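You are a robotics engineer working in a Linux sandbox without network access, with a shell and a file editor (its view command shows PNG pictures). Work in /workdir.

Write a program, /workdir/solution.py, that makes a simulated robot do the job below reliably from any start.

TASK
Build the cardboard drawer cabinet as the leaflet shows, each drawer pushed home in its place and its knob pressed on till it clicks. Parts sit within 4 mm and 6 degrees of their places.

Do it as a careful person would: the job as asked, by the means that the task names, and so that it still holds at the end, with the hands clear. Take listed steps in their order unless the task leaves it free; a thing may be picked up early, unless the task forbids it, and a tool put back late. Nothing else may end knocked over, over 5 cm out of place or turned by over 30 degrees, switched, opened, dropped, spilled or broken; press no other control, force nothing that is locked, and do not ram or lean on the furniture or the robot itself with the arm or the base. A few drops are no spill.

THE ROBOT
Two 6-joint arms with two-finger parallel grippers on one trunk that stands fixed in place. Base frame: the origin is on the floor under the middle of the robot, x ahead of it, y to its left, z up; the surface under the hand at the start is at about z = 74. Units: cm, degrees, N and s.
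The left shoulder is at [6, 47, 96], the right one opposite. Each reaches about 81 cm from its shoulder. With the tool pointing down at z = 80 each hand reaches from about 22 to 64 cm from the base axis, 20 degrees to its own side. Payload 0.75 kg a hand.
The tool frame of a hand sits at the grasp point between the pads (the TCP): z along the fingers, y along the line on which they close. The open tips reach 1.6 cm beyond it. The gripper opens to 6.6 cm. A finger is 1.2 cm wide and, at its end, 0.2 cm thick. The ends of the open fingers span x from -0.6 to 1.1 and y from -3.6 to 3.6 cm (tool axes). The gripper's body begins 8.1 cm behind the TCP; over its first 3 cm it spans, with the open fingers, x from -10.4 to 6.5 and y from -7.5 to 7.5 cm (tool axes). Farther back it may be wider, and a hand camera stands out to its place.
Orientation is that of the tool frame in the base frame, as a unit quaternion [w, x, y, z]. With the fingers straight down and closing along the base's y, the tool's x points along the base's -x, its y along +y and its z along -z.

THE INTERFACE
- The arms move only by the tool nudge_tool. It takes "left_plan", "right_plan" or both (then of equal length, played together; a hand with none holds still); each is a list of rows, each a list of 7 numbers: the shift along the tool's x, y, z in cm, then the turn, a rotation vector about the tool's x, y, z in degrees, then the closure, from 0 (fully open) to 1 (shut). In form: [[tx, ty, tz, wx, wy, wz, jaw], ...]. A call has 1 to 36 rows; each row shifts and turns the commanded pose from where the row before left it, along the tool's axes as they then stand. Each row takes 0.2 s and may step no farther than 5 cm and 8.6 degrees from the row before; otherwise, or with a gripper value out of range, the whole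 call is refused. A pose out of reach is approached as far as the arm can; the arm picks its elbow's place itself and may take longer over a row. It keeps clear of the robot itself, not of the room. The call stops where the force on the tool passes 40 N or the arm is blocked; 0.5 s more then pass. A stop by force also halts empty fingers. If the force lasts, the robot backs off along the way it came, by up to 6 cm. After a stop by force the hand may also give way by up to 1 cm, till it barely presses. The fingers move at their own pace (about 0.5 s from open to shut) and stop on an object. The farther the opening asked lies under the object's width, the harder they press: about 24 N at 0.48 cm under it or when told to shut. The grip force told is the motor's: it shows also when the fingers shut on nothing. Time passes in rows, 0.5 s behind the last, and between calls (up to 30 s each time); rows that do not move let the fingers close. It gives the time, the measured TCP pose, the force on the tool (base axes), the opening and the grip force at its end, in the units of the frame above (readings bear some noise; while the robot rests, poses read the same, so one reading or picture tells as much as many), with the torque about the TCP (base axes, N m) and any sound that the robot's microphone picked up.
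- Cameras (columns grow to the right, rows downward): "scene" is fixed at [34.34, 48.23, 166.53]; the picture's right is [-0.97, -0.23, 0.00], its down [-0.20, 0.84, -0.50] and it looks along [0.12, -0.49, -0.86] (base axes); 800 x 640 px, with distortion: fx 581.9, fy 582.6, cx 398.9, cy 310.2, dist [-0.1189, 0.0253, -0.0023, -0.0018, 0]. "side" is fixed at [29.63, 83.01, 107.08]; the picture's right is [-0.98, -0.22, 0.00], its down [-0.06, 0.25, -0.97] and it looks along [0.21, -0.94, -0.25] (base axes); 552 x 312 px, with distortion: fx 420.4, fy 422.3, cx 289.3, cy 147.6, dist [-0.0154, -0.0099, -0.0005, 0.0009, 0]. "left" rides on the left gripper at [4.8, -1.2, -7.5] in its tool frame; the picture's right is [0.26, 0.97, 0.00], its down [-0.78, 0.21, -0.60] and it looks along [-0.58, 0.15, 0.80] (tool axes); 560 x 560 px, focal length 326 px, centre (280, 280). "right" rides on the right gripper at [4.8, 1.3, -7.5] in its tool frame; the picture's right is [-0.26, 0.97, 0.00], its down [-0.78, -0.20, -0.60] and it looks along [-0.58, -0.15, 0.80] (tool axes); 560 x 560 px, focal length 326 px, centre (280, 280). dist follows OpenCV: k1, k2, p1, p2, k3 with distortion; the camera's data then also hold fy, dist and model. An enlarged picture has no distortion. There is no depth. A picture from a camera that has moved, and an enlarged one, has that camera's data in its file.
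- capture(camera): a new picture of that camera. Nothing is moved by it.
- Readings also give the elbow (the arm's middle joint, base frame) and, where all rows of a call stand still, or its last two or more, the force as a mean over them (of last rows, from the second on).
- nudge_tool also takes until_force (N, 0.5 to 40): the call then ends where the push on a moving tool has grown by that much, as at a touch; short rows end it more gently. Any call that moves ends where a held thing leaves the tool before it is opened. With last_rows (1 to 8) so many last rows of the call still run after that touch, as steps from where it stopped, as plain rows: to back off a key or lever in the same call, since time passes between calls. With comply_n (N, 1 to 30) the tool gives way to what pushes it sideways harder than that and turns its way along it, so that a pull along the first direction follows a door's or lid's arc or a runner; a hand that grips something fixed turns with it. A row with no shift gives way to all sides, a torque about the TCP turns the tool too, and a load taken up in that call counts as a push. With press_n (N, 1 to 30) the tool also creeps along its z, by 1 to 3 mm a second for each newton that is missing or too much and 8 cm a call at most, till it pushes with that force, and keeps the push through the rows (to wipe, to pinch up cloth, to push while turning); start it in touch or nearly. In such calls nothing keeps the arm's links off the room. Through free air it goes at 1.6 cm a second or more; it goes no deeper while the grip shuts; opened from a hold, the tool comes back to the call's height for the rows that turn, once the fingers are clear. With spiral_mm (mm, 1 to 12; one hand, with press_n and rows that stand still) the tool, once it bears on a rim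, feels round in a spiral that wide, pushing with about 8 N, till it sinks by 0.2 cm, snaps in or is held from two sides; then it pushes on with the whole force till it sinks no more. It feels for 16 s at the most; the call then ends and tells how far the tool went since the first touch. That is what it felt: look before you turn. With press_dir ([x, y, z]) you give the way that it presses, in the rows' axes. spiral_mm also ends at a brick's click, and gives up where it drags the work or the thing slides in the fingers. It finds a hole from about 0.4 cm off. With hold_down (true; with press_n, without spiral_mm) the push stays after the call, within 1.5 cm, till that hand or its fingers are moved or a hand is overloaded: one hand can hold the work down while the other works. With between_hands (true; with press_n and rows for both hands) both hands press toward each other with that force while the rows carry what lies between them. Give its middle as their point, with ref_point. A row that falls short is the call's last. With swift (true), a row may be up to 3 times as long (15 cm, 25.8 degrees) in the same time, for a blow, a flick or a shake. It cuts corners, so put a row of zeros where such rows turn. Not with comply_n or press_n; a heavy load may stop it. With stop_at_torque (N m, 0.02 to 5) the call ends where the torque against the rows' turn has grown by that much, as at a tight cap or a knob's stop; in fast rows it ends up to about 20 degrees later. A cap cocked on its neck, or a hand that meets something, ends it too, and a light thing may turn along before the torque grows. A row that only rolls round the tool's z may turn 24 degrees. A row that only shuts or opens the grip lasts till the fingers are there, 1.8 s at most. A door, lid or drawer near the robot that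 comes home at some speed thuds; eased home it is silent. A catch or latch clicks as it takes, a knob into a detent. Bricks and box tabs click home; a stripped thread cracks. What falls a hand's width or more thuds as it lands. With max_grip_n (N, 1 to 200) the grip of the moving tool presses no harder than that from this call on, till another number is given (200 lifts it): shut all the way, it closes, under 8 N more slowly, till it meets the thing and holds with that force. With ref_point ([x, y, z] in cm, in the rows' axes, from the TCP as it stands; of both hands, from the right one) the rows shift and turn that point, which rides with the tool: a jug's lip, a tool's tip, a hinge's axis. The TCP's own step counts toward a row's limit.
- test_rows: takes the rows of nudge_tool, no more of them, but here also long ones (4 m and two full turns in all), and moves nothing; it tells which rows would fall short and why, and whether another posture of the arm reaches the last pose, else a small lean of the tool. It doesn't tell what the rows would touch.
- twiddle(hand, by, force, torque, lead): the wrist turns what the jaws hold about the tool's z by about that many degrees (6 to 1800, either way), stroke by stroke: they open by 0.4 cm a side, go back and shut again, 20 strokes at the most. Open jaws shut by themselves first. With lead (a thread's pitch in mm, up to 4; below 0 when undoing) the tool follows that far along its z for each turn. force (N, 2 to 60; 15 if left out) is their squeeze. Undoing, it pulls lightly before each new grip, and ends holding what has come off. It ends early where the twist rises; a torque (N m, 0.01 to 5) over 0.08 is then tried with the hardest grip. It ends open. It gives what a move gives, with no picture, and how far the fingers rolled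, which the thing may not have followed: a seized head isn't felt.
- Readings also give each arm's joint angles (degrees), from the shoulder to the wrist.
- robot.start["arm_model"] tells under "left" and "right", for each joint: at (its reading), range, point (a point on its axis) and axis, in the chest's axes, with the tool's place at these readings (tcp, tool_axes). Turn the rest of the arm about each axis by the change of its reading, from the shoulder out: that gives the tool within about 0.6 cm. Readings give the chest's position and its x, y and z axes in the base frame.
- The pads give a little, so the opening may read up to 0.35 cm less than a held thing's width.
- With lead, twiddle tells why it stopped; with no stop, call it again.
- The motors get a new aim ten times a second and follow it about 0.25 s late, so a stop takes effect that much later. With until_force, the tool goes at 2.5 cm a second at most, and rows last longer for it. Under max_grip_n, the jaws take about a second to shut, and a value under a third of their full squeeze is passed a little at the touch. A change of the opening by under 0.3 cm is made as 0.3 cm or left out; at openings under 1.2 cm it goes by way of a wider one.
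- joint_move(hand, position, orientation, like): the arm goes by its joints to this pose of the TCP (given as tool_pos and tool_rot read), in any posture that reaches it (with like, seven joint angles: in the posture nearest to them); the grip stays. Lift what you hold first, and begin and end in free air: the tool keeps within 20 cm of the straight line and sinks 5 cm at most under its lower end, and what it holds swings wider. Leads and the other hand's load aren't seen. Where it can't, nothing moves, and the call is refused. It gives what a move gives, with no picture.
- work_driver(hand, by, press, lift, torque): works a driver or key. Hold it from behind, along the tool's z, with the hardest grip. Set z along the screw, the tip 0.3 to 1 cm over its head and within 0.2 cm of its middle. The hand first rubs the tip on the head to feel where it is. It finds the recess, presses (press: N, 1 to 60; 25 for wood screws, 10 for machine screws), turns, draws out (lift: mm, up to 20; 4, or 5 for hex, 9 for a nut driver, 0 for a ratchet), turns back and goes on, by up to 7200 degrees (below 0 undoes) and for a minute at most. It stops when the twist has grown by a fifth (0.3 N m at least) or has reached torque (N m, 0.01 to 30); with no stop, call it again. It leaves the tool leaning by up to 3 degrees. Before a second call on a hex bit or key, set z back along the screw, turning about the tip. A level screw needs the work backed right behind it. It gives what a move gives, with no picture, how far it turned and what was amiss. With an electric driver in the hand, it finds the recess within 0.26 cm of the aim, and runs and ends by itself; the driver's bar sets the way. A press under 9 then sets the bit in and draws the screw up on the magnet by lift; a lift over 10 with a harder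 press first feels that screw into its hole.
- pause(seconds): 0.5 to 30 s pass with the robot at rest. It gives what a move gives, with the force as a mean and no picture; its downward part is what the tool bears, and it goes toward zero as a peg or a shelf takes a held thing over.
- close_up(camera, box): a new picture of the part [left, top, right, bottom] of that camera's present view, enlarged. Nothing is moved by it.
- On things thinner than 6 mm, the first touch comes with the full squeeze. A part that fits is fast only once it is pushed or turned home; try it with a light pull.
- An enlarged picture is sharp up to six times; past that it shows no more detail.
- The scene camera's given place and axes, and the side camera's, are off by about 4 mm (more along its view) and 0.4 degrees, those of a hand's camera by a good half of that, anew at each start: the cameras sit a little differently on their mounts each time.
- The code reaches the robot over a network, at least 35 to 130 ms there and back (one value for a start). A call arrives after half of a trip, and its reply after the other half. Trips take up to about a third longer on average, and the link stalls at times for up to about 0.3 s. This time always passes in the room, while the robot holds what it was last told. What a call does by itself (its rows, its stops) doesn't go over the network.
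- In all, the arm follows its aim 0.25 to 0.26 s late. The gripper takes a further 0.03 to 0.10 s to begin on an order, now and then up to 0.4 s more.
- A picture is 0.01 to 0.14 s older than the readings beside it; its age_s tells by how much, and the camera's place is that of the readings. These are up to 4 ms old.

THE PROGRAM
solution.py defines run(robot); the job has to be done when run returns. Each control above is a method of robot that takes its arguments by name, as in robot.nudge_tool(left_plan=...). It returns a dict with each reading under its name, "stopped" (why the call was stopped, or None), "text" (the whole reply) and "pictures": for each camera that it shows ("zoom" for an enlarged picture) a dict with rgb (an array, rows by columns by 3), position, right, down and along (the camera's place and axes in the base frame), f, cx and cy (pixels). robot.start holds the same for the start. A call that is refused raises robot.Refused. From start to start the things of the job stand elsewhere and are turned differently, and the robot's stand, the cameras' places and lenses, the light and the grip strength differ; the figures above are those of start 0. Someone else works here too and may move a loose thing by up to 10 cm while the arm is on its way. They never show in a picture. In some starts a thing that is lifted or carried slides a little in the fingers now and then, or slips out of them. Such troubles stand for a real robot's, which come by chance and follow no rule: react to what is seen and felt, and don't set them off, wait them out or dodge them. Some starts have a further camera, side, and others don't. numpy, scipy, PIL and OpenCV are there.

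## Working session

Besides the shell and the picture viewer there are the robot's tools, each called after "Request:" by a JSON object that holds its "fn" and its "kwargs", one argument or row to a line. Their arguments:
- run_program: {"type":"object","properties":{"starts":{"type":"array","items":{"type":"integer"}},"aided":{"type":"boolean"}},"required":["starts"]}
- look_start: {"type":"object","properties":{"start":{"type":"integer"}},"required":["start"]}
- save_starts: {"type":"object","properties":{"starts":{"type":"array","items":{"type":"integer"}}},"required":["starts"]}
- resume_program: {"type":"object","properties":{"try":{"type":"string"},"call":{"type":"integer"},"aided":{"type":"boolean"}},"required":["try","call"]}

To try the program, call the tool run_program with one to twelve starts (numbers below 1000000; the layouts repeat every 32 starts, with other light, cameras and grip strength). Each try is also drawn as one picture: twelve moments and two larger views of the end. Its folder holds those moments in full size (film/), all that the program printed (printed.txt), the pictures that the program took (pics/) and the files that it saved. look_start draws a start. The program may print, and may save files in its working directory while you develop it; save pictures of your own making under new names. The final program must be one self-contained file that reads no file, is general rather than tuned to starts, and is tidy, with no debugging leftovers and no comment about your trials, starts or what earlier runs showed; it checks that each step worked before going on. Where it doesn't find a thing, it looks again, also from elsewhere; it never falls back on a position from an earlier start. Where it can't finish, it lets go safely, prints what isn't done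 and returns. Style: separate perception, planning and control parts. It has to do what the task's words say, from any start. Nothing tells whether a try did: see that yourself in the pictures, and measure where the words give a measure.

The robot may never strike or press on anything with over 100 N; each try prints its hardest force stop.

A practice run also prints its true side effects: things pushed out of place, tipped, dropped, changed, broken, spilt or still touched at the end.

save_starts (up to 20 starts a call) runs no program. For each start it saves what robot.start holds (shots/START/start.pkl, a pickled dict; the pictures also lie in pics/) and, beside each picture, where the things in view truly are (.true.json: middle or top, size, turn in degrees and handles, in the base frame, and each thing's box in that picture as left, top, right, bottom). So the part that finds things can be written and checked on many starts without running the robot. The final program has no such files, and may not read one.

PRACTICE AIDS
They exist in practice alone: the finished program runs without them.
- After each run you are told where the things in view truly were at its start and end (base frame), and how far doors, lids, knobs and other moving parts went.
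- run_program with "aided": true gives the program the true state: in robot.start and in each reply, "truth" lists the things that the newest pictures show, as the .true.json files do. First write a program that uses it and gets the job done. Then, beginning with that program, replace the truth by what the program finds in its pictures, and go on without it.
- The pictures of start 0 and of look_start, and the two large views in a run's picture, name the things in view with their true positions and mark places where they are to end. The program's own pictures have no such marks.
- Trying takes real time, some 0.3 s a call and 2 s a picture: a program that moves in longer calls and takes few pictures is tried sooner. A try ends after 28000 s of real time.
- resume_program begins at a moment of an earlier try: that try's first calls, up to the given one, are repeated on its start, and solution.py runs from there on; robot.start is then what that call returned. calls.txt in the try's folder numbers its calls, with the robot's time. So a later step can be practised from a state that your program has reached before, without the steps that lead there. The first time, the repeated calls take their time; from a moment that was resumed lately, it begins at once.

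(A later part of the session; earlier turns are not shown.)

```bash
cd /workdir; cat src/g_planner.py
```

```text
from e2_eyes import *  # dev

# =============================================================================
# Planning, part 1: free space, postures and paths
# Joint angles here are the true ones.
# =============================================================================

PLATFORM_FRONT, PLATFORM_TOP, FARTHEST = 16.5, 83.5, 78.0
TRAVEL_MARGIN = 2.0


class Room:
    """What an arm has to keep clear of: shapes, the table, the robot's own stand and the room's wall."""

    def __init__(self, obstacles, table, floor=TRAY_TOP, margin=0.0):
        self.obstacles = [(shape, inverse(T), apply(T, shape.middle)) for shape, T in obstacles]
        self.table, self.floor, self.margin = table, floor, margin

    def clearance(self, balls):
        """For each set of balls its least distance from everything, as far as the travel margin."""
        centres, radii = balls[..., :3].reshape(-1, 3), balls[..., 3].ravel() + self.margin
        free = np.full(len(radii), TRAVEL_MARGIN)
        if self.table is not None:
            x, y, z = centres.T
            fixed = [z - self.floor, y - self.table.right, FARTHEST - x, np.maximum(x - PLATFORM_FRONT, z - PLATFORM_TOP)]
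            free = np.minimum(free, np.min(fixed, axis=0) - radii)
        low, high = centres.min(0), centres.max(0)
        for shape, back, middle in self.obstacles:
            if np.linalg.norm(middle - middle.clip(low, high)) < shape.radius + radii.max() + TRAVEL_MARGIN:
                local = apply(back, centres)
                near = np.flatnonzero(np.maximum(local - shape.high, shape.low - local).max(1) - radii < free)
                if len(near):
                    free[near] = np.minimum(free[near], shape.clearance(local[near]) - radii[near])
        return free.reshape(balls.shape[:-1]).min(-1)


def placed_balls(poses, balls):
    centres = np.einsum("mij,nj->mni", poses[:, :3, :3], balls[:, :3]) + poses[:, None, :3, 3]
    return np.concatenate([centres, np.broadcast_to(balls[:, 3:], (*centres.shape[:2], 1))], axis=2)


def arm_balls(hand, angles, opening, load=()):
    """For each posture the balls round the hand, the forearm and the load's points (tool axes)."""
    poses, joints, _ = hand.arm.kinematics.chain(np.atleast_2d(angles))
    own = np.vstack([hand_balls(hand.side, round(opening, 1)), np.pad(np.reshape(load, (-1, 3)), ((0, 0), (0, 1)))])
    forearm = joints[:, 2, None] + np.linspace(0, 0.85, 6)[:, None] * (joints[:, 3] - joints[:, 2])[:, None]
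    return np.concatenate([placed_balls(poses, own), np.pad(forearm, ((0, 0), (0, 0), (0, 1)), constant_values=3.8)], axis=1)


def swept_balls(side, poses, opening):
    """The hand's balls along straight lines between tool poses of one orientation."""
    places = np.concatenate([np.linspace(a, b, 2 + int(np.linalg.norm(b - a) / 0.8)) for a, b in itertools.pairwise(poses[:, :3, 3])])
    steps = np.repeat(poses[:1], len(places), axis=0)
    steps[:, :3, 3] = places
    return placed_balls(steps, hand_balls(side, round(opening, 1)))


def strain(hand, angles):
    """How awkward postures are: near a joint's end, with a straight wrist or with much roll; inf where impossible."""
    reading = angles - hand.parent.offsets
    slack = np.minimum(reading - JOINT_LOW, JOINT_HIGH - reading) / DEG
    cost = (np.maximum(1 - slack / 18, 0) ** 2).sum(-1) + np.maximum(2 - np.abs(reading[..., 4]) / (11 * DEG), 0) ** 2
    cost += 0.4 * (reading[..., 3] / (90 * DEG)) ** 2 + 0.1 * (reading[..., 5] / (90 * DEG)) ** 2 + 0.2 * (reading[..., 4] < 0)
    return np.where(np.nan_to_num(slack.min(-1), nan=-1) > 0, cost, np.inf)


def postures(hand, poses):
    """For ways of a few tool poses each (..., k, 4, 4): the angles at each pose, and the way's strain."""
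    angles = np.stack([hand.arm.kinematics.solve(poses, flipped) for flipped in (False, True)])
    jumps = np.nan_to_num(np.abs(np.diff(angles, axis=-2))).max((-1, -2), initial=0) > 60 * DEG
    costs = np.where(jumps, np.inf, strain(hand, angles).max(-1))
    return np.where((costs[0] <= costs[1])[..., None, None], angles[0], angles[1]), costs.min(0)


def grow_path(start, goal, passable, detours):
    """Postures that join the start to the goal: from both a tree grows toward the detours until they meet. None if they don't."""
    def distance(a, b):
        return np.linalg.norm((a - b) * [1, 1, 0.8, 0.4, 0.5, 0.3])

    trees = [[start]], [[goal]]
    for n, q in enumerate(detours):
        branch = min(trees[n % 2], key=lambda branch: distance(branch[-1], q))
        q = q + (branch[-1] - q) * max(1 - 25 * DEG / max(distance(branch[-1], q), DEG), 0)
        if passable(branch[-1], q):
            trees[n % 2].append(branch + [q])
            for other in sorted(trees[1 - n % 2], key=lambda other: distance(other[-1], q))[:2]:
                if passable(q, other[-1]):
                    return (branch + [q] + other[::-1])[:: -1 if n % 2 else 1]
    return None


def find_path(hand, room, start, goal, opening, load, margin):
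    """Postures after the start that lead to the goal on straight joint moves; None if there is no such path.
    It keeps the margin from everything, except near ends that have less."""
    kinematics = hand.arm.kinematics
    ends = kinematics.tool([start, goal])
    at_ends = room.clearance(arm_balls(hand, [start, goal], opening, load))

    def is_free(angles):
        away = np.linalg.norm(kinematics.tool(angles)[:, None, :3, 3] - ends[:, :3, 3], axis=2)
        needed = np.minimum(margin, (at_ends - 0.25 + 0.09 * margin * np.maximum(away - 1.5, 0)).min(1))
        return np.all(room.clearance(arm_balls(hand, angles, opening, load)) >= needed)

    def passable(a, b):
        angles = np.linspace(a, b, 2 + int((np.abs(b - a) * [55, 55, 45, 20, 25, 12]).sum() / 1.6))
        return is_free(angles[::-7]) and is_free(angles)

    def detours():
        """Postures for the start's side and the goal's by turns: first plain ways out, then ever wilder ones."""
        rng = np.random.default_rng(0)
        for back, up in ((0, 4), (4, 2), (0, 9), (4, 8), (9, 3), (9, 9), (3, 16)):
            for T, q in zip(ends, (start, goal)):
                out = kinematics.nearest(lifted(T @ shift(z=-back), (0, 0, up)), q)
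                yield out if np.all((out > JOINT_LOW) & (out < JOINT_HIGH)) else q - 1.5 * up * DEG * np.eye(6)[1]
        for scatter in np.linspace(0.3, 2.0, 500):
            q = start + rng.uniform() * (goal - start) + scatter * DEG * (rng.normal(size=6) * [20, 14, 18, 20, 24, 25] - [0, 18, 0, 0, 0, 0])
            q = np.clip(q, JOINT_LOW + 3 * DEG, JOINT_HIGH - 3 * DEG)
            if kinematics.tool(q)[0, 3] < max(*ends[:, 0, 3], 54) + 3:
                yield q

    path = [start, goal] if passable(start, goal) else grow_path(start, goal, passable, detours())
    if path is None:
        return None
    shortened = [0]
    while shortened[-1] < len(path) - 1:
        last = shortened[-1]
        shortened.append(next(n for n in range(len(path) - 1, last, -1) if n == last + 1 or passable(path[last], path[n])))
    return [path[n] for n in shortened[1:]]


# =============================================================================
# Planning, part 2: which hand takes a part how, and by which route it gets to its place
# =============================================================================

HOVER, HANDOVER_COST, REGRASP_COST = 5.0, 4.0, 6.0
LIFTING_REACH = 52.0  # with the wrist farther out, the shoulder can hardly lift the plinth


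@dataclass(eq=False)
class Stroke:
    """A hand's straight way to a grasp on a part that is at a pose, with the joint angles at the way's points."""

    hand: Hand
    grasp: Grasp
    part: np.ndarray
    angles: np.ndarray
    cost: float
    entry: list = None
    lift: float = 0.0


@dataclass(eq=False)
class Step:
    """One move of a route: "pick", "hand over" (with the giver's stroke first), "put down" or "fit"."""

    action: str
    strokes: list

    @property
    def cost(self):
        return sum(stroke.cost for stroke in self.strokes)


def tightness(clearance):
    return math.inf if clearance < 0.05 else 2.0 * max(1 - clearance / 0.7, 0) ** 2


def lift_for(kind, T, obstacles):
    """How far a part has to go straight up to be clear of its neighbours."""
    points = apply(T, kind.points)
    tops = [points[:, 2].min() + 2.0]
    for shape, other in obstacles:
        corners = apply(other, shape.vertices)
        if np.linalg.norm(points[:, None, :2] - corners[::1 + len(corners) // 40, :2], axis=2).min() < 4.5:
            tops.append(corners[:, 2].max())
    return min(max(tops) - points[:, 2].min() + 1.5, 7.5)


def picks(hand, kind, T, obstacles, table, grasps=None):
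    """The strokes by which the hand can take up a part that rests at T, the least strained first."""
    grasps = grasps or kind.grasps
    lift = lift_for(kind, T, obstacles)
    at = T @ np.array([grasp.pose for grasp in grasps])
    ways = np.stack([at @ shift(z=-HOVER), at, shift(z=lift) @ at], axis=1)
    angles, costs = postures(hand, ways)
    costs += [grasp.cost for grasp in grasps]
    if kind is PLINTH:
        costs += (np.fmax(hand.arm.kinematics.stretch(angles[:, 1]) - LIFTING_REACH, 0) / 3) ** 2
    floor = min(apply(T, kind.shape.vertices)[:, 2].min(), TRAY_TOP) - 0.1
    room, own = Room(obstacles, table, floor), Room([(kind.shape, T)], None)
    for i in np.argsort(costs)[: np.isfinite(costs).sum()]:
        if placed_balls(at[i : i + 1], hand_balls(hand.side, 1.0))[0, :, 2].min() < floor:
            continue
        coming, going = swept_balls(hand.side, ways[i, :2], grasps[i].opening), swept_balls(hand.side, ways[i, 1:], grasps[i].width)
        clearance = room.clearance(np.concatenate([coming, going])).min()
        if clearance > 0.05 and own.clearance(coming).min() > -0.07 and room.clearance(arm_balls(hand, angles[i], 1.0)[:, -6:]).min() > 0:
            yield Stroke(hand, grasps[i], T, angles[i], costs[i] + tightness(clearance), lift=lift)


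def fittings(hand, place, base, obstacles, table, grasps=None):
    """The strokes by which the hand can bring a part into its place on a host at base, the least strained first."""
    kind = place.kind
    options = list(itertools.product(range(len(place.entries)), kind.symmetries if grasps else kind.symmetries[:1], grasps or kind.grasps))
    at = np.array([place.pose @ S @ grasp.pose for _, S, grasp in options])
    shifts = np.array([[pose(point) for point in entry] for entry in place.entries])[[n for n, _, _ in options]]
    ways = base @ shifts @ at[:, None]
    ways = np.concatenate([ways, ways[:, -1:] @ shift(z=-HOVER)], axis=1)
    angles, costs = postures(hand, ways)
    costs += [grasp.cost + 0.7 * n for n, _, grasp in options]
    room = Room(obstacles, table, TRAY_TOP - 0.2)
    for i in np.argsort(costs)[: np.isfinite(costs).sum()]:
        n, S, grasp = options[i]
        clearance = room.clearance(swept_balls(hand.side, ways[i, -2:], grasp.opening)).min()
        if clearance > 0.05:
            clearance = min(clearance, room.clearance(swept_balls(hand.side, ways[i, :-1], grasp.width)).min())
        if clearance > 0.05 and room.clearance(arm_balls(hand, angles[i], 1.0)[:, -6:]).min() > 0:
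            for S, twin in [(S, grasp)] if grasps else kind.twins[grasp]:
                yield Stroke(hand, twin, place.pose @ S, angles[i], costs[i] + tightness(clearance), entry=place.entries[n])


@functools.cache
def turns_in_air():
    ups = [v for v in itertools.product((-1, 0, 1), repeat=3) if any(v)]
    tipped = [inverse(frame((0, 0, 0), up, np.cross(up, (0.3, 0.5, 0.8)))) for up in ups]
    return np.array([turn(Z, yaw) @ T for T in tipped for yaw in range(0, 360, 24)])


@functools.lru_cache(maxsize=4000)
def link_costs(kind, grasp):
    """Rough costs of getting from a grasp to each of the kind's grasps: in the air, and by way of the table."""
    relative = inverse(grasp.pose) @ kind.grasp_poses
    apart = np.degrees(np.arccos(relative[:, 2, 2].clip(-1, 1)))
    in_air = np.where(apart > 50, HANDOVER_COST + ((apart - 115) / 70) ** 2, np.inf)
    giver = Room([(hand_shape(round(opening, 1)), np.eye(4)) for opening in (grasp.width, grasp.opening)] + [(CAMERA_SHAPE, np.eye(4))], None)
    for opening in {other.opening for other in kind.grasps}:
        same = np.flatnonzero(np.isfinite(in_air) & [other.opening == opening for other in kind.grasps])
        if len(same):
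            clearances = giver.clearance(placed_balls(relative[same], hand_balls("right", round(opening - 0.7, 1))))
            in_air[same] += [tightness(c / 2) for c in clearances]
    by_table = np.full(len(relative), np.inf)
    for rest in kind.rests:
        first, second = np.degrees(np.arccos(-(rest @ grasp.pose)[2, 2].clip(-1, 1))), np.degrees(np.arccos(-(rest @ kind.grasp_poses)[:, 2, 2].clip(-1, 1)))
        if first < 76 and is_steady(kind, rest):
            by_table = np.minimum(by_table, np.where(second < 76, REGRASP_COST + (first / 50) ** 2 + (second / 50) ** 2, np.inf))
    return in_air + kind.grasp_costs, by_table + kind.grasp_costs


def is_steady(kind, rest):
    """Whether a part can be left like that: not a panel on its edge, and not the back where it can't be pinched."""
    return kind is not BACK and (kind is not WALL or abs(rest[2, 0]) > 0.9)


def eyes_round(target, distance, azimuths, elevations):
    return np.array([target + distance * (direction(a) * math.cos(e * DEG) + Z * math.sin(e * DEG)) for a in azimuths for e in elevations])


def share_shown(shape, T, eye, bodies):
    """How much of the shape shows from the eye past the bodies, as a share of the square round it."""
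    middle = apply(T, shape.middle)
    sight = frame(middle, middle - eye, -Z + 0.01 * X)
    rays = apply(sight, np.mgrid[-1:1:16j, -1:1:16j, 0:0:1j].reshape(3, -1).T * shape.radius) - eye
    reach = shape.cast(apply(inverse(T), eye), rays @ T[:3, :3])[0]
    hits = rays[np.isfinite(reach)] * reach[np.isfinite(reach), None]
    return np.sum(~hidden(hits, [(body, shift(*-eye) @ at) for body, at in bodies])) / len(rays)


class Planner:
    def __init__(self, world):
        self.world = world
        self.hands = list(world.hands.values())

    def other(self, hand):
        return self.hands[1 - self.hands.index(hand)]

    def path(self, hand, goal, opening):
        """A path from where the hand is, with what it holds, past everything else."""
        other = self.other(hand)
        room = Room(self.world.obstacles([hand.load]) + other.bodies(), self.world.table)
        load = () if hand.load is None else apply(hand.load.local, hand.load.kind.points)
        paths = (find_path(hand, room, hand.angles, goal, opening, load, margin) for margin in (TRAVEL_MARGIN - 0.1, 0.8))
        return next(filter(None, paths), None)

    @functools.cache
    def parking(self, hand):
        """A posture that leaves the table to the other arm and hides the least of it from the scene camera."""
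        outward, eye = 1 if hand.side == "left" else -1, self.world.lenses["scene"].given[:3, 3]
        rays = np.mgrid[28:66:14j, -56:46:36j, 77:77:1j].reshape(3, -1).T - eye
        options = DEG * np.array([[outward * waist, -38, 116, 0, 82, 0] for waist in (10, -5, 30, -25, 50, -45, 75)])
        cameras = [(Shape([box((-6, 6), (-6, 6), (-8, 3), DARK)]), view.given) for name, view in self.world.lenses.items() if name not in self.world.hands]
        options = options[Room(cameras, Table()).clearance(arm_balls(hand, options, FULL_OPENING)) > TRAVEL_MARGIN - 0.1]
        hiding = [hidden(rays, [(shape, shift(*-eye) @ T) for shape, T in hand.arm.kinematics.bodies(q, FULL_OPENING)]).mean() for q in options]
        return options[np.argmin(hiding + 0.003 * np.arange(len(options)))]

    def easiest(self, hand, angles, costs, room, opening):
        """The least costly of the postures that is free, or None."""
        load = () if hand.load is None else apply(hand.load.local, hand.load.kind.points)
        costs = costs + 0.3 * np.nan_to_num(np.abs(angles - hand.angles).max(1))
        for i in np.argsort(costs)[: min(np.isfinite(costs).sum(), 600)]:
            if room.clearance(arm_balls(hand, angles[i], opening, load))[0] > TRAVEL_MARGIN - 0.1:
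                return angles[i]
        return None

    def facing(self, hand, target, eyes):
        """Postures and their strain, eye by eye, in which the hand's camera sees the target above the fingers."""
        cameras = [frame(eye, target - eye, -Z + 0.01 * X) @ turn(Z, roll) @ turn(X, -17) for eye in eyes for roll in range(0, 360, 20)]
        angles, costs = postures(hand, (np.array(cameras) @ inverse(self.world.mounts[hand.side]))[:, None])
        return angles[:, 0], costs.reshape(len(eyes), -1)

    def viewpoint(self, hand, target, distance, azimuths=range(0, 360, 30), elevations=(50, 65, 80)):
        angles, costs = self.facing(hand, target, eyes_round(target, distance, azimuths, elevations))
        return self.easiest(hand, angles, costs.ravel(), Room(self.world.obstacles(), self.world.table), FULL_OPENING)

    def watching(self, hand, stroke, thing, T):
        """A free posture from which the hand sees much of a part at T while the other hand makes its stroke; None if there is none."""
        working = [stroke.hand.arm.kinematics.bodies(q, stroke.grasp.opening) for q in stroke.angles]
        obstacles, target = self.world.obstacles([thing]), apply(T, thing.shape.middle)
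        camera = self.world.cameras[hand.side].pose
        eyes = np.vstack([*(eyes_round(target, near + 0.9 * thing.shape.radius, range(0, 360, 20), (18, 32, 48)) for near in (17, 24)), camera[:3, 3]])
        angles, costs = self.facing(hand, target, eyes)
        ahead = apply(inverse(camera @ turn(X, 17)), target)
        angles[-1], costs[-1] = hand.angles, np.inf
        if unit(ahead)[2] > math.cos(16 * DEG) and ahead[2] < 36:
            costs[-1, -1] = -0.3
        shown = np.array([np.isfinite(row).any() and share_shown(thing.shape, T, eye, obstacles + working[-2]) for eye, row in zip(eyes, costs)], float)
        shown /= np.linalg.norm(eyes - target, axis=1)
        costs += np.where(shown > 0, -5 * np.sqrt(shown / max(shown.max(), 1e-9)), np.inf)[:, None]
        room = Room(obstacles + [body for bodies in working for body in bodies] + [(thing.shape, shift(z=6) @ T)], self.world.table, margin=1.0)
        return self.easiest(hand, angles, costs.ravel(), room, FULL_OPENING)

    def holding(self, hand, roof, stroke, point):
        """A stroke by which the hand can bear on the roof's front near a point while the other hand makes its stroke; None if there is none.
        The hand leans in its arm's plane, where the joints are strong."""
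        working = [body for q in stroke.angles for body in stroke.hand.arm.kinematics.bodies(q, stroke.grasp.opening)]
        across, shoulder = apply(inverse(roof.pose), np.array([point, hand.arm.kinematics.shoulder]))
        holds = []
        for spot in HOLDING_SPOTS:
            closing = direction(heading(spot - shoulder) + 90)
            holds += pinches(spot, closing, -Z, range(-50, 51, 10), 0.0, 0.15 * abs(spot[0] - 0.7 * across[0]) + 2.5 * (spot[1] > 0), gap=0, rise=0.5)
        room = Room(working, None, margin=1.0)
        options = picks(hand, ROOF, roof.pose, self.world.obstacles([roof]), self.world.table, holds)
        rated = [(option.cost + 3 * tightness(room.clearance(arm_balls(hand, option.angles[:2], 0.0)).min() / 2.5), option) for option in options]
        cost, best = min(rated, key=lambda entry: entry[0], default=(math.inf, None))
        return best if cost < math.inf else None

    def showing(self, hand, camera):
        """A free posture in which the hand shows the telling side of its load to a fixed camera; None if there is none."""
        thing, eye = hand.load, self.world.cameras[camera].pose[:3, 3]
        spots = [(x, y, z) for x in (38, 48) for y in (-12, 2, 16) for z in (100, 108)]
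        parts = np.concatenate([pose(spot) @ turns_in_air() @ pose(-thing.shape.middle) for spot in spots])
        facing = np.einsum("ni,ni->n", parts[:, :3, :3] @ thing.kind.telling, unit(eye - parts[:, :3, 3]))
        parts, facing = parts[facing > 0.55], facing[facing > 0.55]
        angles, costs = postures(hand, (parts @ inverse(thing.local))[:, None])
        for i in np.flatnonzero(np.isfinite(costs)):
            links = hand.arm.kinematics.bodies(angles[i, 0], hand.arm.opening)[1:3]
            costs[i] += 4 * hidden(apply(parts[i], thing.shape.vertices[:8]) - eye, [(shape, shift(*-eye) @ T) for shape, T in links]).mean() - facing[i]
        return self.easiest(hand, angles[:, 0], costs, Room(self.world.obstacles([thing]), self.world.table), hand.arm.opening)

    def handover(self, kind, giver, given, taker, taken, obstacles):
        """The best meeting of both hands in the air, or None."""
        table = self.world.table
        spots = [(x, y, z) for x in (36, 44, 52) for y in (-6, 6) for z in (93, 101)]
        parts = np.concatenate([pose(spot) @ turns_in_air() @ pose(-kind.shape.middle) for spot in spots])
        costs = np.array([0.04 * (z - 93) + 0.5 * (not table.is_bare(np.array([[x, y]]))[0]) for x, y, z in spots]).repeat(len(turns_in_air()))
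        sides = []
        for hand, grasp in ((giver, given), (taker, taken)):
            wrists = (parts @ grasp.pose @ shift(z=-HAND_LENGTH))[:, :3, 3]
            costs = costs + np.where((np.linalg.norm(wrists - hand.arm.kinematics.shoulder, axis=1) < 60) & (wrists[:, 2] > 88), 0, np.inf)
        parts, costs = parts[np.isfinite(costs)], costs[np.isfinite(costs)]
        for hand, grasp in ((giver, given), (taker, taken)):
            at = parts @ grasp.pose
            ways = np.stack([at @ shift(z=-HOVER - 1), at], axis=1)
            angles, strains = postures(hand, ways)
            sides.append((hand, grasp, angles, ways, strains))
            costs = costs + strains
        room = Room(obstacles, table)
        for i in np.argsort(costs)[: min(np.isfinite(costs).sum(), 12)]:
            clearances = []
            for (hand, grasp, angles, ways, _), (other, held, across, _, _) in (sides, sides[::-1]):
                facing = Room(other.arm.kinematics.bodies(across[i, 1], held.width), None)
                load = apply(inverse(grasp.pose), kind.points)
                clearances.append(room.clearance(arm_balls(hand, angles[i], grasp.opening, load)).min() - 1.2)
                clearances.append(facing.clearance(swept_balls(hand.side, ways[i], grasp.opening)).min())
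                clearances.append(facing.clearance(arm_balls(hand, angles[i], grasp.width)).min())
            if min(clearances) > 0.1:
                return Step("hand over", [Stroke(hand, grasp, parts[i], angles[i], costs[i] / 2) for hand, grasp, angles, _, _ in sides])
        return None

    def put_down(self, kind, giver, given, taker, taken, obstacles, steady=True):
        """The best way to leave the part on a free piece of the table for the next grasp, or None."""
        table = self.world.table
        room, reach = table.room_at(obstacles), np.linalg.norm(kind.shape.high - kind.shape.low) / 2
        rests = [rest for rest in kind.rests if (is_steady(kind, rest) or not steady) and max((rest @ grasp.pose)[2, 2] for grasp in (given, taken)) < -0.2]
        parts = np.array([flat_pose(x, y, TABLE_TOP, yaw) @ rest for x, y in table.free_spots(room, 0.6 * reach + 1) for yaw in range(0, 360, 20) for rest in rests])
        if len(parts) == 0:
            return None
        costs = sum(postures(hand, (parts @ grasp.pose)[:, None])[1] for hand, grasp in ((giver, given), (taker, taken)))
        roomy = (i for i in np.argsort(costs)[: np.isfinite(costs).sum()] if room[table.index(apply(parts[i], kind.points))].min() > 1.2)
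        for i in itertools.islice(roomy, 12):
            strokes = [next(picks(hand, kind, parts[i], obstacles, table, [grasp]), None) for hand, grasp in ((giver, given), (taker, taken))]
            if None not in strokes:
                return Step("put down", strokes)
        return None

    def route(self, thing, goals, shunned=(), most=4):
        """The cheapest steps from where the part is to the end of one of the strokes that goals(hand, grasps) gives."""
        kind, table, obstacles = thing.kind, self.world.table, self.world.obstacles([thing])
        ends = {(stroke.hand, stroke.grasp): stroke for hand in self.hands for stroke in reversed(list(goals(hand, None)))}
        queue, order, done = [], itertools.count(), set()
        beyond = HANDOVER_COST + min((stroke.cost for stroke in ends.values()), default=math.inf)

        def penalty(grasp):
            return 3.0 * shunned.count(grasp)

        def push(cost, hold, steps, link=None):
            ahead = 0 if hold is None else min(ends[hold].cost - hold[1].cost if hold in ends else math.inf, beyond)
            if cost + ahead < math.inf and hold not in done:
                heapq.heappush(queue, (cost + ahead, next(order), cost, hold, steps, link))

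        if thing.loose:
            for hand in self.hands:
                for stroke in picks(hand, kind, thing.pose, obstacles, table):
                    push(stroke.cost + penalty(stroke.grasp), (hand, stroke.grasp), [Step("pick", [stroke])])
        else:
            hold = (thing.parent, replace(thing.parent.grasp, pose=inverse(thing.local)))
            ends.update({hold: replace(stroke, cost=stroke.cost + penalty(thing.parent.grasp)) for stroke in itertools.islice(goals(hold[0], [hold[1]]), 1)})
            push(0.0, hold, [])
        trials = 0
        while queue and trials < 250:
            _, _, cost, hold, steps, link = heapq.heappop(queue)
            if hold is None:
                return steps
            if hold in done:
                continue
            if link is not None:
                trials += 1
                step = link[0](kind, *link[1], *hold, obstacles)
                if step is not None:
                    push(cost + 0.3 * step.cost + penalty(hold[1]), hold, steps + [step])
                continue
            done.add(hold)
            if hold in ends:
                push(cost + ends[hold].cost - hold[1].cost, None, steps + [Step("fit", [ends[hold]])])
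            if len(steps) < most:
                in_air, by_table = link_costs(kind, hold[1])
                for i in np.flatnonzero(np.isfinite(in_air)) if kind is not PLINTH else ():
                    push(cost + in_air[i], (self.other(hold[0]), kind.grasps[i]), steps, (self.handover, hold))
                for i, hand in itertools.product(np.flatnonzero(np.isfinite(by_table)), self.hands):
                    push(cost + by_table[i], (hand, kind.grasps[i]), steps, (self.put_down, hold))
        return None

    def route_to_place(self, thing, place, shunned=()):
        obstacles, base = self.world.obstacles([thing]), self.world.host_of(place).pose
        return self.route(thing, lambda hand, grasps: fittings(hand, place, base, obstacles, self.world.table, grasps), shunned)

    def route_to_rest(self, thing, T, shunned=(), most=3):
        obstacles = self.world.obstacles([thing])
        return self.route(thing, lambda hand, grasps: picks(hand, thing.kind, T, obstacles, self.world.table, grasps), shunned, most)
```

```bash
cd /workdir; R=runs/031_start5; sed -n '/== push green drawer home t=868/,/== push green drawer home t=900/p' $R/log.txt | grep -v "^   #\|TRUTH\|BELIEF" | cut -c1-260; grep -E "^(649|65[0-9]|66[0-6]) " $R/moves.txt | cut -c1-250; cat src/h_control.py | sed -n 1,184p
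```

```text
== push green drawer home t=868 call=649 real=1979
 push_home green drawer t=868 call=649 real=1979
   t=881 right   right hand out of reach, approached as far as the arm can: row 17 (row 17: the arm can't take that pose from this posture; short by 0.5 cm and 3.0 degrees)
   t=886 right   right hand out of reach, approached as far as the arm can: row 17 (row 17: the arm would meet the robot's body; short by 0.7 cm and 7.0 degrees)
   t=887 right   right hand out of reach, approached as far as the arm can: row 2 (row 2: the arm would meet the robot's body; short by 0.5 cm and 5.0 degrees)
!! SETBACK the right arm finds no way t=887 call=654
== push green drawer home t=887 call=654 real=2004
 push_home green drawer t=887 call=654 real=2004
   t=888 right   right hand out of reach, approached as far as the arm can: row 2 (row 2: the arm would meet the robot's body; short by 0.5 cm and 5.0 degrees)
   t=889 right   right hand out of reach, approached as far as the arm can: row 2 (row 2: the arm would meet the robot's body; short by 0.5 cm and 5.0 degrees)
   t=890 right   right hand out of reach, approached as far as the arm can: row 2 (row 2: the arm would meet the robot's body; short by 0.5 cm and 5.0 degrees)
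   t=891 right   right hand out of reach, approached as far as the arm can: row 2 (row 2: the arm would meet the robot's body; short by 0.5 cm and 5.0 degrees)
   t=892 right   right hand out of reach, approached as far as the arm can: row 2 (row 2: the arm would meet the robot's body; short by 0.5 cm and 5.0 degrees)
   t=893 right   right hand out of reach, approached as far as the arm can: row 2 (row 2: the arm would meet the robot's body; short by 0.4 cm and 5.0 degrees)
!! SETBACK the right arm finds no way t=893 call=660
== push green drawer home t=893 call=660 real=2012
 push_home green drawer t=893 call=660 real=2012
   t=894 right   right hand out of reach, approached as far as the arm can: row 2 (row 2: the arm would meet the robot's body; short by 0.5 cm and 5.0 degrees)
   t=895 right   right hand out of reach, approached as far as the arm can: row 2 (row 2: the arm would meet the robot's body; short by 0.5 cm and 5.0 degrees)
   t=896 right   right hand out of reach, approached as far as the arm can: row 2 (row 2: the arm would meet the robot's body; short by 0.5 cm and 5.0 degrees)
   t=897 right   right hand out of reach, approached as far as the arm can: row 2 (row 2: the arm would meet the robot's body; short by 0.5 cm and 5.0 degrees)
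   t=898 right   right hand out of reach, approached as far as the arm can: row 2 (row 2: the arm would meet the robot's body; short by 0.4 cm and 5.0 degrees)
   t=900 right   right hand out of reach, approached as far as the arm can: row 2 (row 2: the arm would meet the robot's body; short by 0.5 cm and 5.0 degrees)
!! SETBACK the right arm finds no way t=900 call=666
== push green drawer home t=900 call=666 real=2022
650 left n 29 q [ 50.7 -40.2 116.   -2.7  82.    2.6] dq [108.4 -72.7  38.4   3.5  34.5 -56.6] lead [ 0.5 -0.5  0.1 -0.  -0.   0. ] at [ 20.6  63.3 111.7] F [2.2, 2.8, 2.0]
651 right n 35 q [ 67.   25.5 110.9  -9.4   0.  -26.7] dq [  0.5   0.2 -17.9 -70.   40.1 -33.2] lead [ 0.2  0.1  0.3 -0.1  0.5  0.1] at [26.6  1.6 84.3] F [-1.9, -4.1, 1.1]
653 right n 21 q [ 68.4  28.1 110.1 -63.6  43.8 -47. ] dq [  1.4   2.1  -1.1 -54.7  43.2 -19.5] lead [ 0.2  0.1  0.3 -0.1  0.5  0.1] at [ 33.8 -10.2  82.5] F [-0.2, 0.0, 0.6]
654 right n 6 q [ 68.4  28.1 110.2 -63.6  43.8 -47. ] dq [-0.  0.  0. -0.  0.  0.] lead [ 0.2  0.1  0.3 -0.1  0.5  0.1] at [ 33.8 -10.2  82.4] F [-0.3, -0.3, 1.0]
655 right n 6 q [ 68.5  28.1 110.1 -63.6  43.9 -47. ] dq [ 0.  0. -0. -0.  0.  0.] lead [ 0.2  0.1  0.3 -0.1  0.5  0.1] at [ 33.8 -10.3  82.4] F [-1.1, -2.1, 1.2]
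656 right n 6 q [ 68.4  28.1 110.2 -63.6  43.9 -47. ] dq [-0.  0.  0. -0. -0.  0.] lead [ 0.2  0.1  0.3 -0.1  0.5  0.1] at [ 33.8 -10.3  82.4] F [-0.5, -1.2, 2.1]
657 right n 6 q [ 68.4  28.2 110.1 -63.5  43.9 -47. ] dq [-0.   0.1 -0.1  0.1 -0.  -0.1] lead [ 0.2  0.1  0.3 -0.1  0.5  0.1] at [ 33.8 -10.3  82.4] F [-0.8, -2.7, 0.9]
658 right n 6 q [ 68.4  28.2 110.1 -63.6  43.8 -47.1] dq [-0.  0.  0. -0. -0. -0.] lead [ 0.2  0.1  0.3 -0.1  0.5  0.1] at [ 33.8 -10.3  82.4] F [-0.7, -1.5, 1.1]
659 right n 6 q [ 68.4  28.2 110.1 -63.6  43.9 -47.1] dq [ 0.  0. -0.  0.  0. -0.] lead [ 0.2  0.1  0.3 -0.1  0.5  0.1] at [ 33.8 -10.3  82.4] F [0.4, -0.9, 2.2]
660 right n 6 q [ 68.4  28.2 110.1 -63.6  43.9 -47.1] dq [ 0.  0. -0. -0. -0.  0.] lead [ 0.2  0.1  0.3 -0.1  0.5  0.1] at [ 33.8 -10.3  82.4] F [-0.7, -0.7, 0.9]
661 right n 6 q [ 68.4  28.2 110.1 -63.6  43.9 -47.1] dq [-0.  0.  0. -0. -0.  0.] lead [ 0.2  0.1  0.3 -0.1  0.5  0.1] at [ 33.8 -10.3  82.3] F [-0.5, -1.3, 2.4]
662 right n 6 q [ 68.4  28.2 110.1 -63.6  43.9 -47.1] dq [ 0.  0.  0.  0. -0.  0.] lead [ 0.2  0.1  0.3 -0.1  0.5  0.1] at [ 33.8 -10.3  82.3] F [-1.2, -1.3, 1.6]
663 right n 6 q [ 68.5  28.3 110.1 -63.5  43.9 -47.1] dq [ 0.   0.  -0.   0.1  0.1  0. ] lead [ 0.2  0.1  0.3 -0.1  0.5  0.1] at [ 33.8 -10.3  82.3] F [-0.6, -1.7, 1.0]
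664 right n 6 q [ 68.5  28.3 110.1 -63.5  43.9 -47.1] dq [-0.  0. -0. -0. -0.  0.] lead [ 0.2  0.1  0.3 -0.1  0.5  0.1] at [ 33.8 -10.3  82.3] F [-0.1, -1.1, 1.2]
665 right n 6 q [ 68.5  28.3 110.2 -63.6  43.8 -47. ] dq [-0.  -0.   0.1 -0.1 -0.1  0. ] lead [ 0.2  0.1  0.3 -0.1  0.5  0.1] at [ 33.8 -10.3  82.3] F [-0.1, -1.7, 1.4]
666 right n 6 q [ 68.5  28.3 110.2 -63.6  43.8 -47. ] dq [-0.  0. -0. -0. -0.  0.] lead [ 0.2  0.1  0.3 -0.1  0.5  0.1] at [ 33.8 -10.3  82.3] F [0.1, -1.3, 1.1]
from g2_site import *  # dev

# =============================================================================
# Control, part 1: driving one arm along joint paths
# =============================================================================

ROW_SHIFT, ROW_TURN, ROW_JOINT = 4.4, 7.6 * DEG, 11 * DEG
ROW_UNITS = np.array([1, 1, 1, DEG, DEG, DEG])
STIFFNESS = np.array([70, 265, 200, 30, 110, 10]) * 100  # of the joints, in N cm a radian
MOST_LEAD, LEAST_BEND = 6 * DEG, 2.5 * DEG
LEAST_STRETCH = 24.0  # with the wrist nearer to the waist's axis, the joints' lag says little of their friction


def read_pose(reply, side):
    w, x, y, z = reply[side + "_tool_rot"]
    return pose(reply[side + "_tool_pos"], Rotation.from_quat([x, y, z, w]).as_matrix())


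def gauge(point=FINGERTIP, span=6.0, along=(0, 0, 0)):
    """Weighs a step of the tool by how far it moves a point and what lies within the span round it; a shift along a direction counts less."""
    weights = np.diag([1, 1, 1, span, span, span])
    weights[:3, :3] -= 0.65 * np.outer(along, along)
    return weights @ step_map(shift(*point))


class Friction:
    """Learns for each joint how far its command has to lead it: a bias, plus a gap in the direction of travel."""

    def __init__(self):
        self.state = np.array([[0, -0.3, 0.1, 0, -0.2, 0], [0.1, 0.7, 0.4, 0.2, 0.25, 0.35]]).T * DEG
        self.doubt = np.array([np.diag([0.3, 0.12]) ** 2 * DEG**2] * 6)

    def lead(self, sense):
        return self.state[:, 0] + sense * self.state[:, 1]

    def travel(self, angle):
        self.doubt[:, 0, 0] += min(0.012 * angle, 0.4 * DEG) ** 2 + (0.02 * DEG) ** 2
        self.doubt[:, 1, 1] += min(0.002 * angle, 0.05 * DEG) ** 2

    def upset(self):
        """Allows for a change of load."""
        self.doubt[:, 0, 0] += (0.4 * DEG) ** 2

    def learn(self, joint, sense, lead):
        h = np.array([1, sense])
        gain = self.doubt[joint] @ h / (h @ self.doubt[joint] @ h + (0.03 * DEG) ** 2)
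        self.state[joint] += gain * (lead - h @ self.state[joint])
        self.state[joint] = np.clip(self.state[joint], (-2.2 * DEG, 0.02 * DEG), (2.2 * DEG, 1.1 * DEG))
        self.doubt[joint] -= np.outer(gain, h @ self.doubt[joint])


class Link:
    """Passes calls on to the robot, keeps the arms' readings up to date, and counts the snaps that the microphone picks up."""

    def __init__(self, robot):
        self.robot, self.snaps, self.read_at = robot, 0, time.process_time()
        self.arms = {side: Arm(self, side) for side in ("left", "right")}

    def call(self, control, **arguments):
        reply = getattr(self.robot, control)(**arguments)
        self.snaps += any("heard" in line and ("snap" in line or "click" in line) for line in reply.get("text", "").splitlines())
        if "left_tool_pos" in reply:
            self.read_at = time.process_time()
            for arm in self.arms.values():
                arm.take(reply)
        return reply

    def refresh(self):
        """Takes new readings if the last are some seconds old, for the arms creep at rest."""
        if abs(time.process_time() - self.read_at) > 1.5:
            self.call("pause", seconds=0.5)


class Arm:
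    """One arm. Joint angles here are those that the motors read."""

    def __init__(self, link, side):
        self.link, self.side = link, side
        self.kinematics = Kinematics(side, link.robot.start)
        self.friction = Friction()
        self.closure, self.stopped, self.fell_short, self.adrift = 0.0, None, False, False
        self.take(link.robot.start)
        self.aim, self.sense = self.read, np.zeros(6)

    def take(self, reply):
        self.read, self.posture = read_pose(reply, self.side), reply[self.side + "_joint angles"]
        self.q = self.kinematics.refine(self.kinematics.from_reading(self.posture), self.read, reply[self.side + "_elbow"])
        self.opening = reply[self.side + "_opening"]

    def order(self, control, **arguments):
        reply = self.link.call(control, **arguments)
        self.stopped, self.fell_short = reply.get("stopped"), "out of reach" in reply.get("text", "")

    def send(self, poses, **options):
        """Commands the poses, each in as few rows as it takes. After a stop or a row out of reach, the robot has changed its aim."""
        rows = []
        for T in poses:
            distance, angle = gap_between(self.aim, T)
            way = [blend(self.aim, T, share) for share in np.linspace(0, 1, 2 + int(max(distance / 4.9, angle / 8.4)))]
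            rows += [[*map(float, step_between(A, B) / ROW_UNITS), float(self.closure)] for A, B in itertools.pairwise(way)]
            self.aim = T
        for first in range(0, len(rows), 36):
            self.order("nudge_tool", **{self.side + "_plan": rows[first : first + 36]}, **options)
            if self.stopped or self.fell_short:
                self.aim = self.read if self.stopped else self.kinematics.tool(self.q + self.friction.lead(self.sense))
                self.adrift = not self.stopped
                break

    def realign(self):
        """Tells the robot outright where to aim, since rows only say how that changes."""
        x, y, z, w = Rotation.from_matrix(self.aim[:3, :3]).as_quat().tolist()
        with contextlib.suppress(self.link.robot.Refused):
            self.order("joint_move", hand=self.side, position=self.aim[:3, 3].tolist(), orientation=[w, x, y, z], like=list(self.posture))
            self.adrift = False

    def timed(self, path, pace):
        """Points on a joint path, one a row, that start and end gently; pace is the share of the top speed."""
        fine = [path[:1]] + [np.linspace(a, b, 2 + int(np.abs(b - a).max() / DEG))[1:] for a, b in zip(path, path[1:])]
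        fine = np.concatenate(fine)
        poses = self.kinematics.tool(fine)
        steps = step_between(poses[:-1], poses[1:])
        effort = np.max([np.linalg.norm(steps[:, :3], axis=1) / ROW_SHIFT, np.linalg.norm(steps[:, 3:], axis=1) / ROW_TURN, np.abs(np.diff(fine, axis=0)).max(1) / ROW_JOINT], axis=0)
        clock = np.concatenate([[0], np.cumsum(effort / pace + 1e-9)])
        speeds = np.ones(1)
        while speeds.sum() < clock[-1]:
            rows = np.arange(len(speeds) + 1)
            speeds = np.minimum(1, 0.4 * (1 + np.minimum(rows, rows[::-1])))
        marks = np.cumsum(speeds) / speeds.sum() * clock[-1]
        return np.column_stack([np.interp(marks, clock, joint) for joint in fine.T])

    def follow(self, path, pace=1.0, free=True, **options):
        """Goes through the joint angles of the path. No row has a straight wrist, for that leaves its rolls open.
        In free air the arm's lag teaches the friction model."""
        before = self.q
        points = self.timed(np.array([before, *path]), 0.9 * pace)
        self.friction.travel(np.abs(points[-1] - before).sum())
        commands, last = [], before
        for q in points:
            self.sense = np.clip(self.sense + (q - last) / (0.015 * DEG), -1, 1)
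            commands.append(q + self.friction.lead(self.sense))
            last = q
        commands = np.array(commands)
        straight = np.flatnonzero(np.abs(commands[:-1, 4]) < LEAST_BEND)
        commands[straight, 4] = np.copysign(LEAST_BEND, commands[straight, 4])
        self.send(self.kinematics.tool([*commands, commands[-1]]), **options)
        leads = commands[-1] - self.q
        if free and not (self.stopped or self.fell_short) and np.abs(leads).max() < MOST_LEAD and self.kinematics.stretch(self.q) > LEAST_STRETCH:
            for joint in np.flatnonzero(np.abs(self.sense) == 1):
                stuck = abs(self.q[joint] - before[joint]) < 0.25 * abs(last[joint] - before[joint])
                self.friction.learn(joint, self.sense[joint], leads[joint] + stuck * self.sense[joint] * 0.08 * DEG)

    def settle(self, q, within, weights, tries=6):
        """Corrects the joints until the weighted miss is small enough; the longer that takes, the more is let pass."""
        for attempt in range(tries + 1):
            slopes = weights @ self.kinematics.jacobian(q)
            miss = np.linalg.norm(slopes @ (q - self.q))
            if miss < within * (1 + 0.3 * attempt) or attempt == tries:
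                break
            matters = np.linalg.norm(slopes, axis=0) * np.abs(q - self.q) > 0.35 * miss
            self.follow([np.where(matters, q, self.q)])
            if self.stopped or self.fell_short:
                break
        return miss

    def torques_for(self, force, q, point):
        """The joints' torques for a force at a point of the tool. The waist is weak, so the force across the arm is kept within its means."""
        T = self.kinematics.tool(q)
        levers = (T[:3, :3] @ (step_map(shift(*point)) @ self.kinematics.jacobian(q))[:3]).T
        across = unit(levers[0])
        for share in np.linspace(0, 1, 21):
            torques = levers @ (force - share * (force @ across) * across)
            if np.abs(torques / STIFFNESS).max() < MOST_LEAD:
                break
        return torques

    def bear(self, q, torques):
        """Commands the joints so far beyond q that they exert these torques if the arm is held there."""
        self.sense = np.clip(torques / 5, -1, 1)
        goal = self.kinematics.tool(q + self.friction.lead(self.sense) + torques / STIFFNESS)
        self.send([blend(self.aim, goal, share) for share in (1 / 3, 2 / 3, 1, 1)])

    def grip(self, opening, **options):
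        self.closure = float(np.clip(1 - opening / FULL_OPENING, 0, 1))
        self.send([self.aim], **options)
```

```bash
cd /workdir; R=runs/031_start16; grep -E "found (white|.*drawer)" $R/log.txt | head; sed -n '/== green drawer/,$p' $R/log.txt | grep -v "^   #\|BELIEF\|surprise\|settle\|advance\|watcher\|inspect\|built at" | sed 's/wall\[[^;]*; //g' | cut -c1-200 | grep -v TRUTH | sed -n 1,110p | awk '{k=$0; sub(/t=[0-9]+.*/,"",k); if(!(seen[k]++>1)) print}'
```

```text
  found white drawer [ 38.4 -12.6  77.1] margin 14
  found green drawer [ 44.8 -29.3  78.5] margin 54
  found red drawer [ 35.2 -33.6  79. ] margin 29
  found yellow drawer [ 36.7 -44.4  78.7] margin 25
  found blue drawer [ 44.7 -41.2  78.7] margin 42
  found white drawer [ 21.5 -17.6  76.7] margin 11
  found white drawer [46.9 30.1 76.9] margin 8
== green drawer t=821 call=608 real=1855
  route pick r w0.48 tilt0 c0.0 | put down r w0.48 tilt0 c0.0,r w0.48 tilt40 c0.7[ 30. -14.  82.] | fit r w0.48 tilt56 c1.0 1.5s
 pick green drawer  t=821 call=608 real=1856
  close_on right green drawer  t=833 call=615 real=1874
    shut 0.35 of 0.48 off [-0.05  0.    0.06]
  route put down r w0.48 tilt0 c0.0,r w0.48 tilt40 c0.7[ 30. -14.  82.] | fit r w0.48 tilt56 c1.0 0.3s
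 put_down green drawer  t=837 call=618 real=1882
  route pick r w0.48 tilt39 c0.7 | fit r w0.48 tilt56 c1.0 0.4s
 pick green drawer  t=858 call=630 real=1924
  close_on right green drawer  t=867 call=637 real=1938
    shut 0.35 of 0.48 off [-0.08  0.   -0.08]
  route fit r w0.48 tilt54 c1.0 0.4s
 fit green drawer green drawer  t=870 call=640 real=1946
!! SETBACK the green drawer does not go in as it is held t=898 call=659
== green drawer t=898 call=659 real=2026
  route fit r w0.48 tilt19 c4.9 0.4s
 fit green drawer green drawer  t=898 call=659 real=2027
   t=908 right   heard: crack, crack, crack
== push green drawer home t=948 call=711 real=2170
 push_home green drawer t=948 call=711 real=2170
!! SETBACK no hand can push the green drawer home t=948 call=711
== push green drawer home t=948 call=711 real=2170
 push_home green drawer t=948 call=711 real=2170
!! SETBACK no hand can push the green drawer home t=948 call=711
== red drawer t=948 call=711 real=2170
  route pick r w0.48 tilt30 c0.3 | fit r w0.48 tilt60 c0.6 0.7s
 pick red drawer  t=948 call=711 real=2170
  close_on right red drawer  t=960 call=718 real=2187
    shut 0.32 of 0.48 off [-0.06  0.    0.13]
  route fit r w0.48 tilt60 c0.6 0.7s
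 fit red drawer red drawer  t=963 call=721 real=2195
== push red drawer home t=1010 call=768 real=2318
 push_home red drawer t=1010 call=768 real=2318
== yellow drawer t=1056 call=798 real=2419
  route pick r w0.48 tilt15 c0.1 | fit r w0.48 tilt75 c0.7 0.9s
 pick yellow drawer  t=1056 call=798 real=2420
  close_on right yellow drawer  t=1068 call=804 real=2437
    shut 0.35 of 0.48 off [-0.01  0.    0.06]
  route fit r w0.48 tilt76 c0.7 1.8s
 fit yellow drawer yellow drawer  t=1071 call=807 real=2446
== push yellow drawer home t=1143 call=854 real=2631
 push_home yellow drawer t=1143 call=854 real=2631
== white drawer t=1190 call=882 real=2725
  route pick r w4.40 tilt32 c4.5 | hand over r w4.40 tilt77 c0.2F,l w0.48 tilt37 c0.2[35.  9. 95.] | fit l w0.48 tilt60 c1.1 0.9s
 pick white drawer  t=1190 call=882 real=2726
!! SETBACK the white drawer does not lie as it seemed to t=1199 call=885
== white drawer t=1199 call=885 real=2741
 visit  t=1199 call=885 real=2741
 hunt white drawer t=1201 call=887 real=2746
 visit  t=1214 call=894 real=2774
  found white drawer [ 21.5 -17.6  76.7] margin 11
  route pick r w0.48 tilt38 c1.5 | fit r w0.48 tilt71 c1.2F 0.8s
 pick white drawer  t=1248 call=902 real=2835
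!! SETBACK the white drawer does not lie as it seemed to t=1260 call=905
 hunt white drawer t=1262 call=907 real=2848
!! SETBACK the white drawer is nowhere to be seen t=1427 call=954
```

```bash
cd /workdir; R=runs/031_start16; sed -n '/== green drawer t=898/,/== push green/p' $R/log.txt | grep -v "surprise\|BELIEF" | cut -c1-150 | awk '/^   #/{if($3!="green")next} {print}' | head -50; sed -n '/== white drawer t=1190/,/t=1260/p' $R/log.txt | grep "white\|visit" | cut -c1-130|head -20
```

```text
== green drawer t=898 call=659 real=2026
  route fit r w0.48 tilt19 c4.9 0.4s
 fit green drawer green drawer  t=898 call=659 real=2027
  post_watcher  green drawer  t=904 call=660 real=2034
    watcher ['left', 'right'] [35. 21. 89.]
   #326 left green drawer(held) s0.57 n326 c0.75 ok [-0.06 -0.02  0.17] [ 1.4 -1.4  0.1]
   #327 right green drawer(held) s0.83 n120 c0.82 ok [ 0.03 -0.01  0.02] [ 0.3 -0.8  0.5]
   #328 scene green drawer(held) s0.62 n319 c0.74 ok [ 0.01 -0.04 -0.02] [ 0.2 -0.6 -0.2]
   #329 side green drawer(held) s0.70 n48 c0.92 ok [-0.01  0.04 -0.02] [-0.  0.  0.]
   t=908 right   heard: crack, crack, crack
   #330 left green drawer(held) s0.17 n341 c0.64 NO [-0.02  0.12 -0.06] [ 0.1 -0.1  0.4]
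   #331 right green drawer(held) s0.09 n124 c0.46 NO [ 0.05 -0.04 -0.02] [-0.1  0.3 -0.4]
   #330 left green drawer(held) s0.38 n317 c0.74 ok [-0.11  0.42 -0.47] [ 6.5 -2.3  1.9]
   #331 right green drawer(held) s0.12 n129 c0.44 NO [ 0.13 -0.11 -0.11] [ 0.2  0.5 -0.3]
   #330 left green drawer(held) s0.38 n318 c0.74 ok [ 0.04  0.   -0.02] [ 0.1 -0.1  0.1]
   #331 right green drawer(held) s0.78 n69 c0.66 ok [-0.28  0.59  0.16] [14.9 -9.3  5.3]
   #330 left green drawer(held) s0.47 n345 c0.66 ok [ 0.06 -0.13  0.62] [-7.6 -5.  -1.5]
   #331 right green drawer(held) s0.65 n93 c0.67 ok [ 0.09 -0.01 -0.09] [ 0.5 -0.9  0.6]
   #332 right green drawer(held) s0.09 n120 c0.51 NO [-0.09  0.08 -0.09] [-0.3  0.2  0. ]
   #332 right green drawer(held) s0.78 n70 c0.74 ok [-0.29  0.62  0.13] [15.  -9.2  5.4]
    settle 0.65 -> 0.06 in 3
   #333 left green drawer(held) s0.58 n331 c0.84 ok [ 0.18 -0.18  0.46] [-8.6 -6.1 -1.7]
   #334 right green drawer(held) s0.84 n95 c0.82 ok [ 0.06  0.03 -0.02] [ 0.3 -0.4  0. ]
    settle 0.19 -> 0.11 in 3
   #335 left green drawer(held) s0.62 n351 c0.75 ok [ 0.03 -0.01 -0.01] [-0.1 -0.5 -0.3]
   #336 right green drawer(held) s0.75 n95 c0.65 ok [ 0.03 -0.04  0.05] [-0.2 -0.1 -0.1]
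    settle 0.12 -> 0.08 in 2
   #337 left green drawer(held) s0.62 n343 c0.80 ok [ 0.01 -0.01 -0.02] [ 0.1 -0.2 -0.2]
   #338 right green drawer(held) s0.70 n102 c0.64 ok [-0.  0.  0.] [-0.3 -0.  -0. ]
    settle 0.40 -> 0.15 in 4
   advance from [ 0.03 -8.33  0.43  0.  ] call=689
   #339 left green drawer(held) s0.58 n246 c0.81 ok [ 0.05  0.02 -0.18] [-2.1 -0.2 -0.1]
   #340 right green drawer(held) s0.75 n92 c0.74 ok [ 0.11 -0.12  0.08] [-0.3  0.4 -0.5]
   #341 scene green drawer(held) s0.70 n332 c0.82 ok [-0.04 -0.02 -0.02] [ 0.2 -0.1  0.2]
   advanced to [ 0.   -7.64 -0.05  0.  ] turn [-2.1 -0.  -0.6] short 4.96 asked [ 0.   -7.5   0.25]
   advance from [ 0.   -7.64 -0.05  0.  ] call=693
   #342 left green drawer(held) s0.53 n204 c0.80 ok [ 0.04 -0.02  0.02] [-0.2 -0.7  0. ]
   #343 right green drawer(held) s0.85 n81 c0.65 ok [ 0.05 -0.04  0.06] [ 0.1  0.6 -0.5]
   #344 scene green drawer(held) s0.72 n312 c0.84 ok [-0.05 -0.02 -0.02] [0.3 0.2 0.5]
   advanced to [ 0.   -6.74  0.18  0.  ] turn [-0.1  0.1 -0.1] short 3.95 asked [ 0.   -6.6   0.25]
   advance from [ 0.   -6.74  0.18  0.  ] call=697
   #345 left green drawer(held) s0.56 n166 c0.77 ok [ 0.03  0.02 -0.07] [-0.3 -0.2  0.1]
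   #346 right green drawer(held) s0.87 n74 c0.63 ok [ 0.04 -0.02  0.07] [ 0.1  0.5 -0.4]
   #347 scene green drawer(held) s0.70 n263 c0.82 ok [-0.04  0.03 -0.01] [ 0.3 -0.1  0.4]
   advanced to [ 0.04 -5.42  0.19  0.  ] turn [-0.2  0.1 -0.3] short 2.65 asked [ 0.   -5.3   0.25]
   advance from [ 0.04 -5.42  0.19  0.  ] call=701
   #348 left green drawer(held) s0.57 n103 c0.76 ok [-0.02 -0.05  0.08] [-0.1  1.  -0.1]
   #349 right green drawer(held) s0.87 n76 c0.74 ok [ 0.01  0.01 -0.01] [ 0.1 -0.3  0.3]
   #350 scene green drawer(held) s0.69 n182 c0.83 ok [-0.08 -0.02 -0.01] [ 0.1 -0.4  0.2]
   advanced to [-0.14 -2.9   0.26  0.  ] turn [-0.3  0.7  0.3] short 0.13 asked [ 0.   -2.8   0.18]
== white drawer t=1190 call=882 real=2725
 pick white drawer  t=1190 call=882 real=2726
   #442 right white drawer s0.05 n350 c0.12 NO [-0.03  0.06 -0.07] [ 0.1  0.  -0.2]
   #442 right white drawer s0.22 n270 c0.03 NO [ 0.15  0.6  -2.57] [-2.6 -6.6 -2. ]
!! SETBACK the white drawer does not lie as it seemed to t=1199 call=885
== white drawer t=1199 call=885 real=2741
 visit  t=1199 call=885 real=2741
   #443 right white drawer s0.10 n227 c0.05 NO [ 0.14 -0.03  0.41] [-0.2  0.1  0.2]
   #443 right white drawer s0.17 n262 c0.08 NO [0.21 2.66 0.4 ] [ 4.5 -0.5 -4. ]
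 hunt white drawer t=1201 call=887 real=2746
 visit  t=1214 call=894 real=2774
 visit  t=1225 call=896 real=2789
 visit  t=1232 call=898 real=2803
 visit  t=1240 call=900 real=2818
  found white drawer [ 21.5 -17.6  76.7] margin 11
 pick white drawer  t=1248 call=902 real=2835
   #452 right white drawer s0.27 n318 c0.69 NO [-0.16 -0.64 -1.07] [-2.4 -4.7 -0.5]
   #452 right white drawer s0.24 n429 c0.41 NO [-1.11 -3.84 -0.73] [-2.4 -6.6 -0.8]
!! SETBACK the white drawer does not lie as it seemed to t=1260 call=905
```

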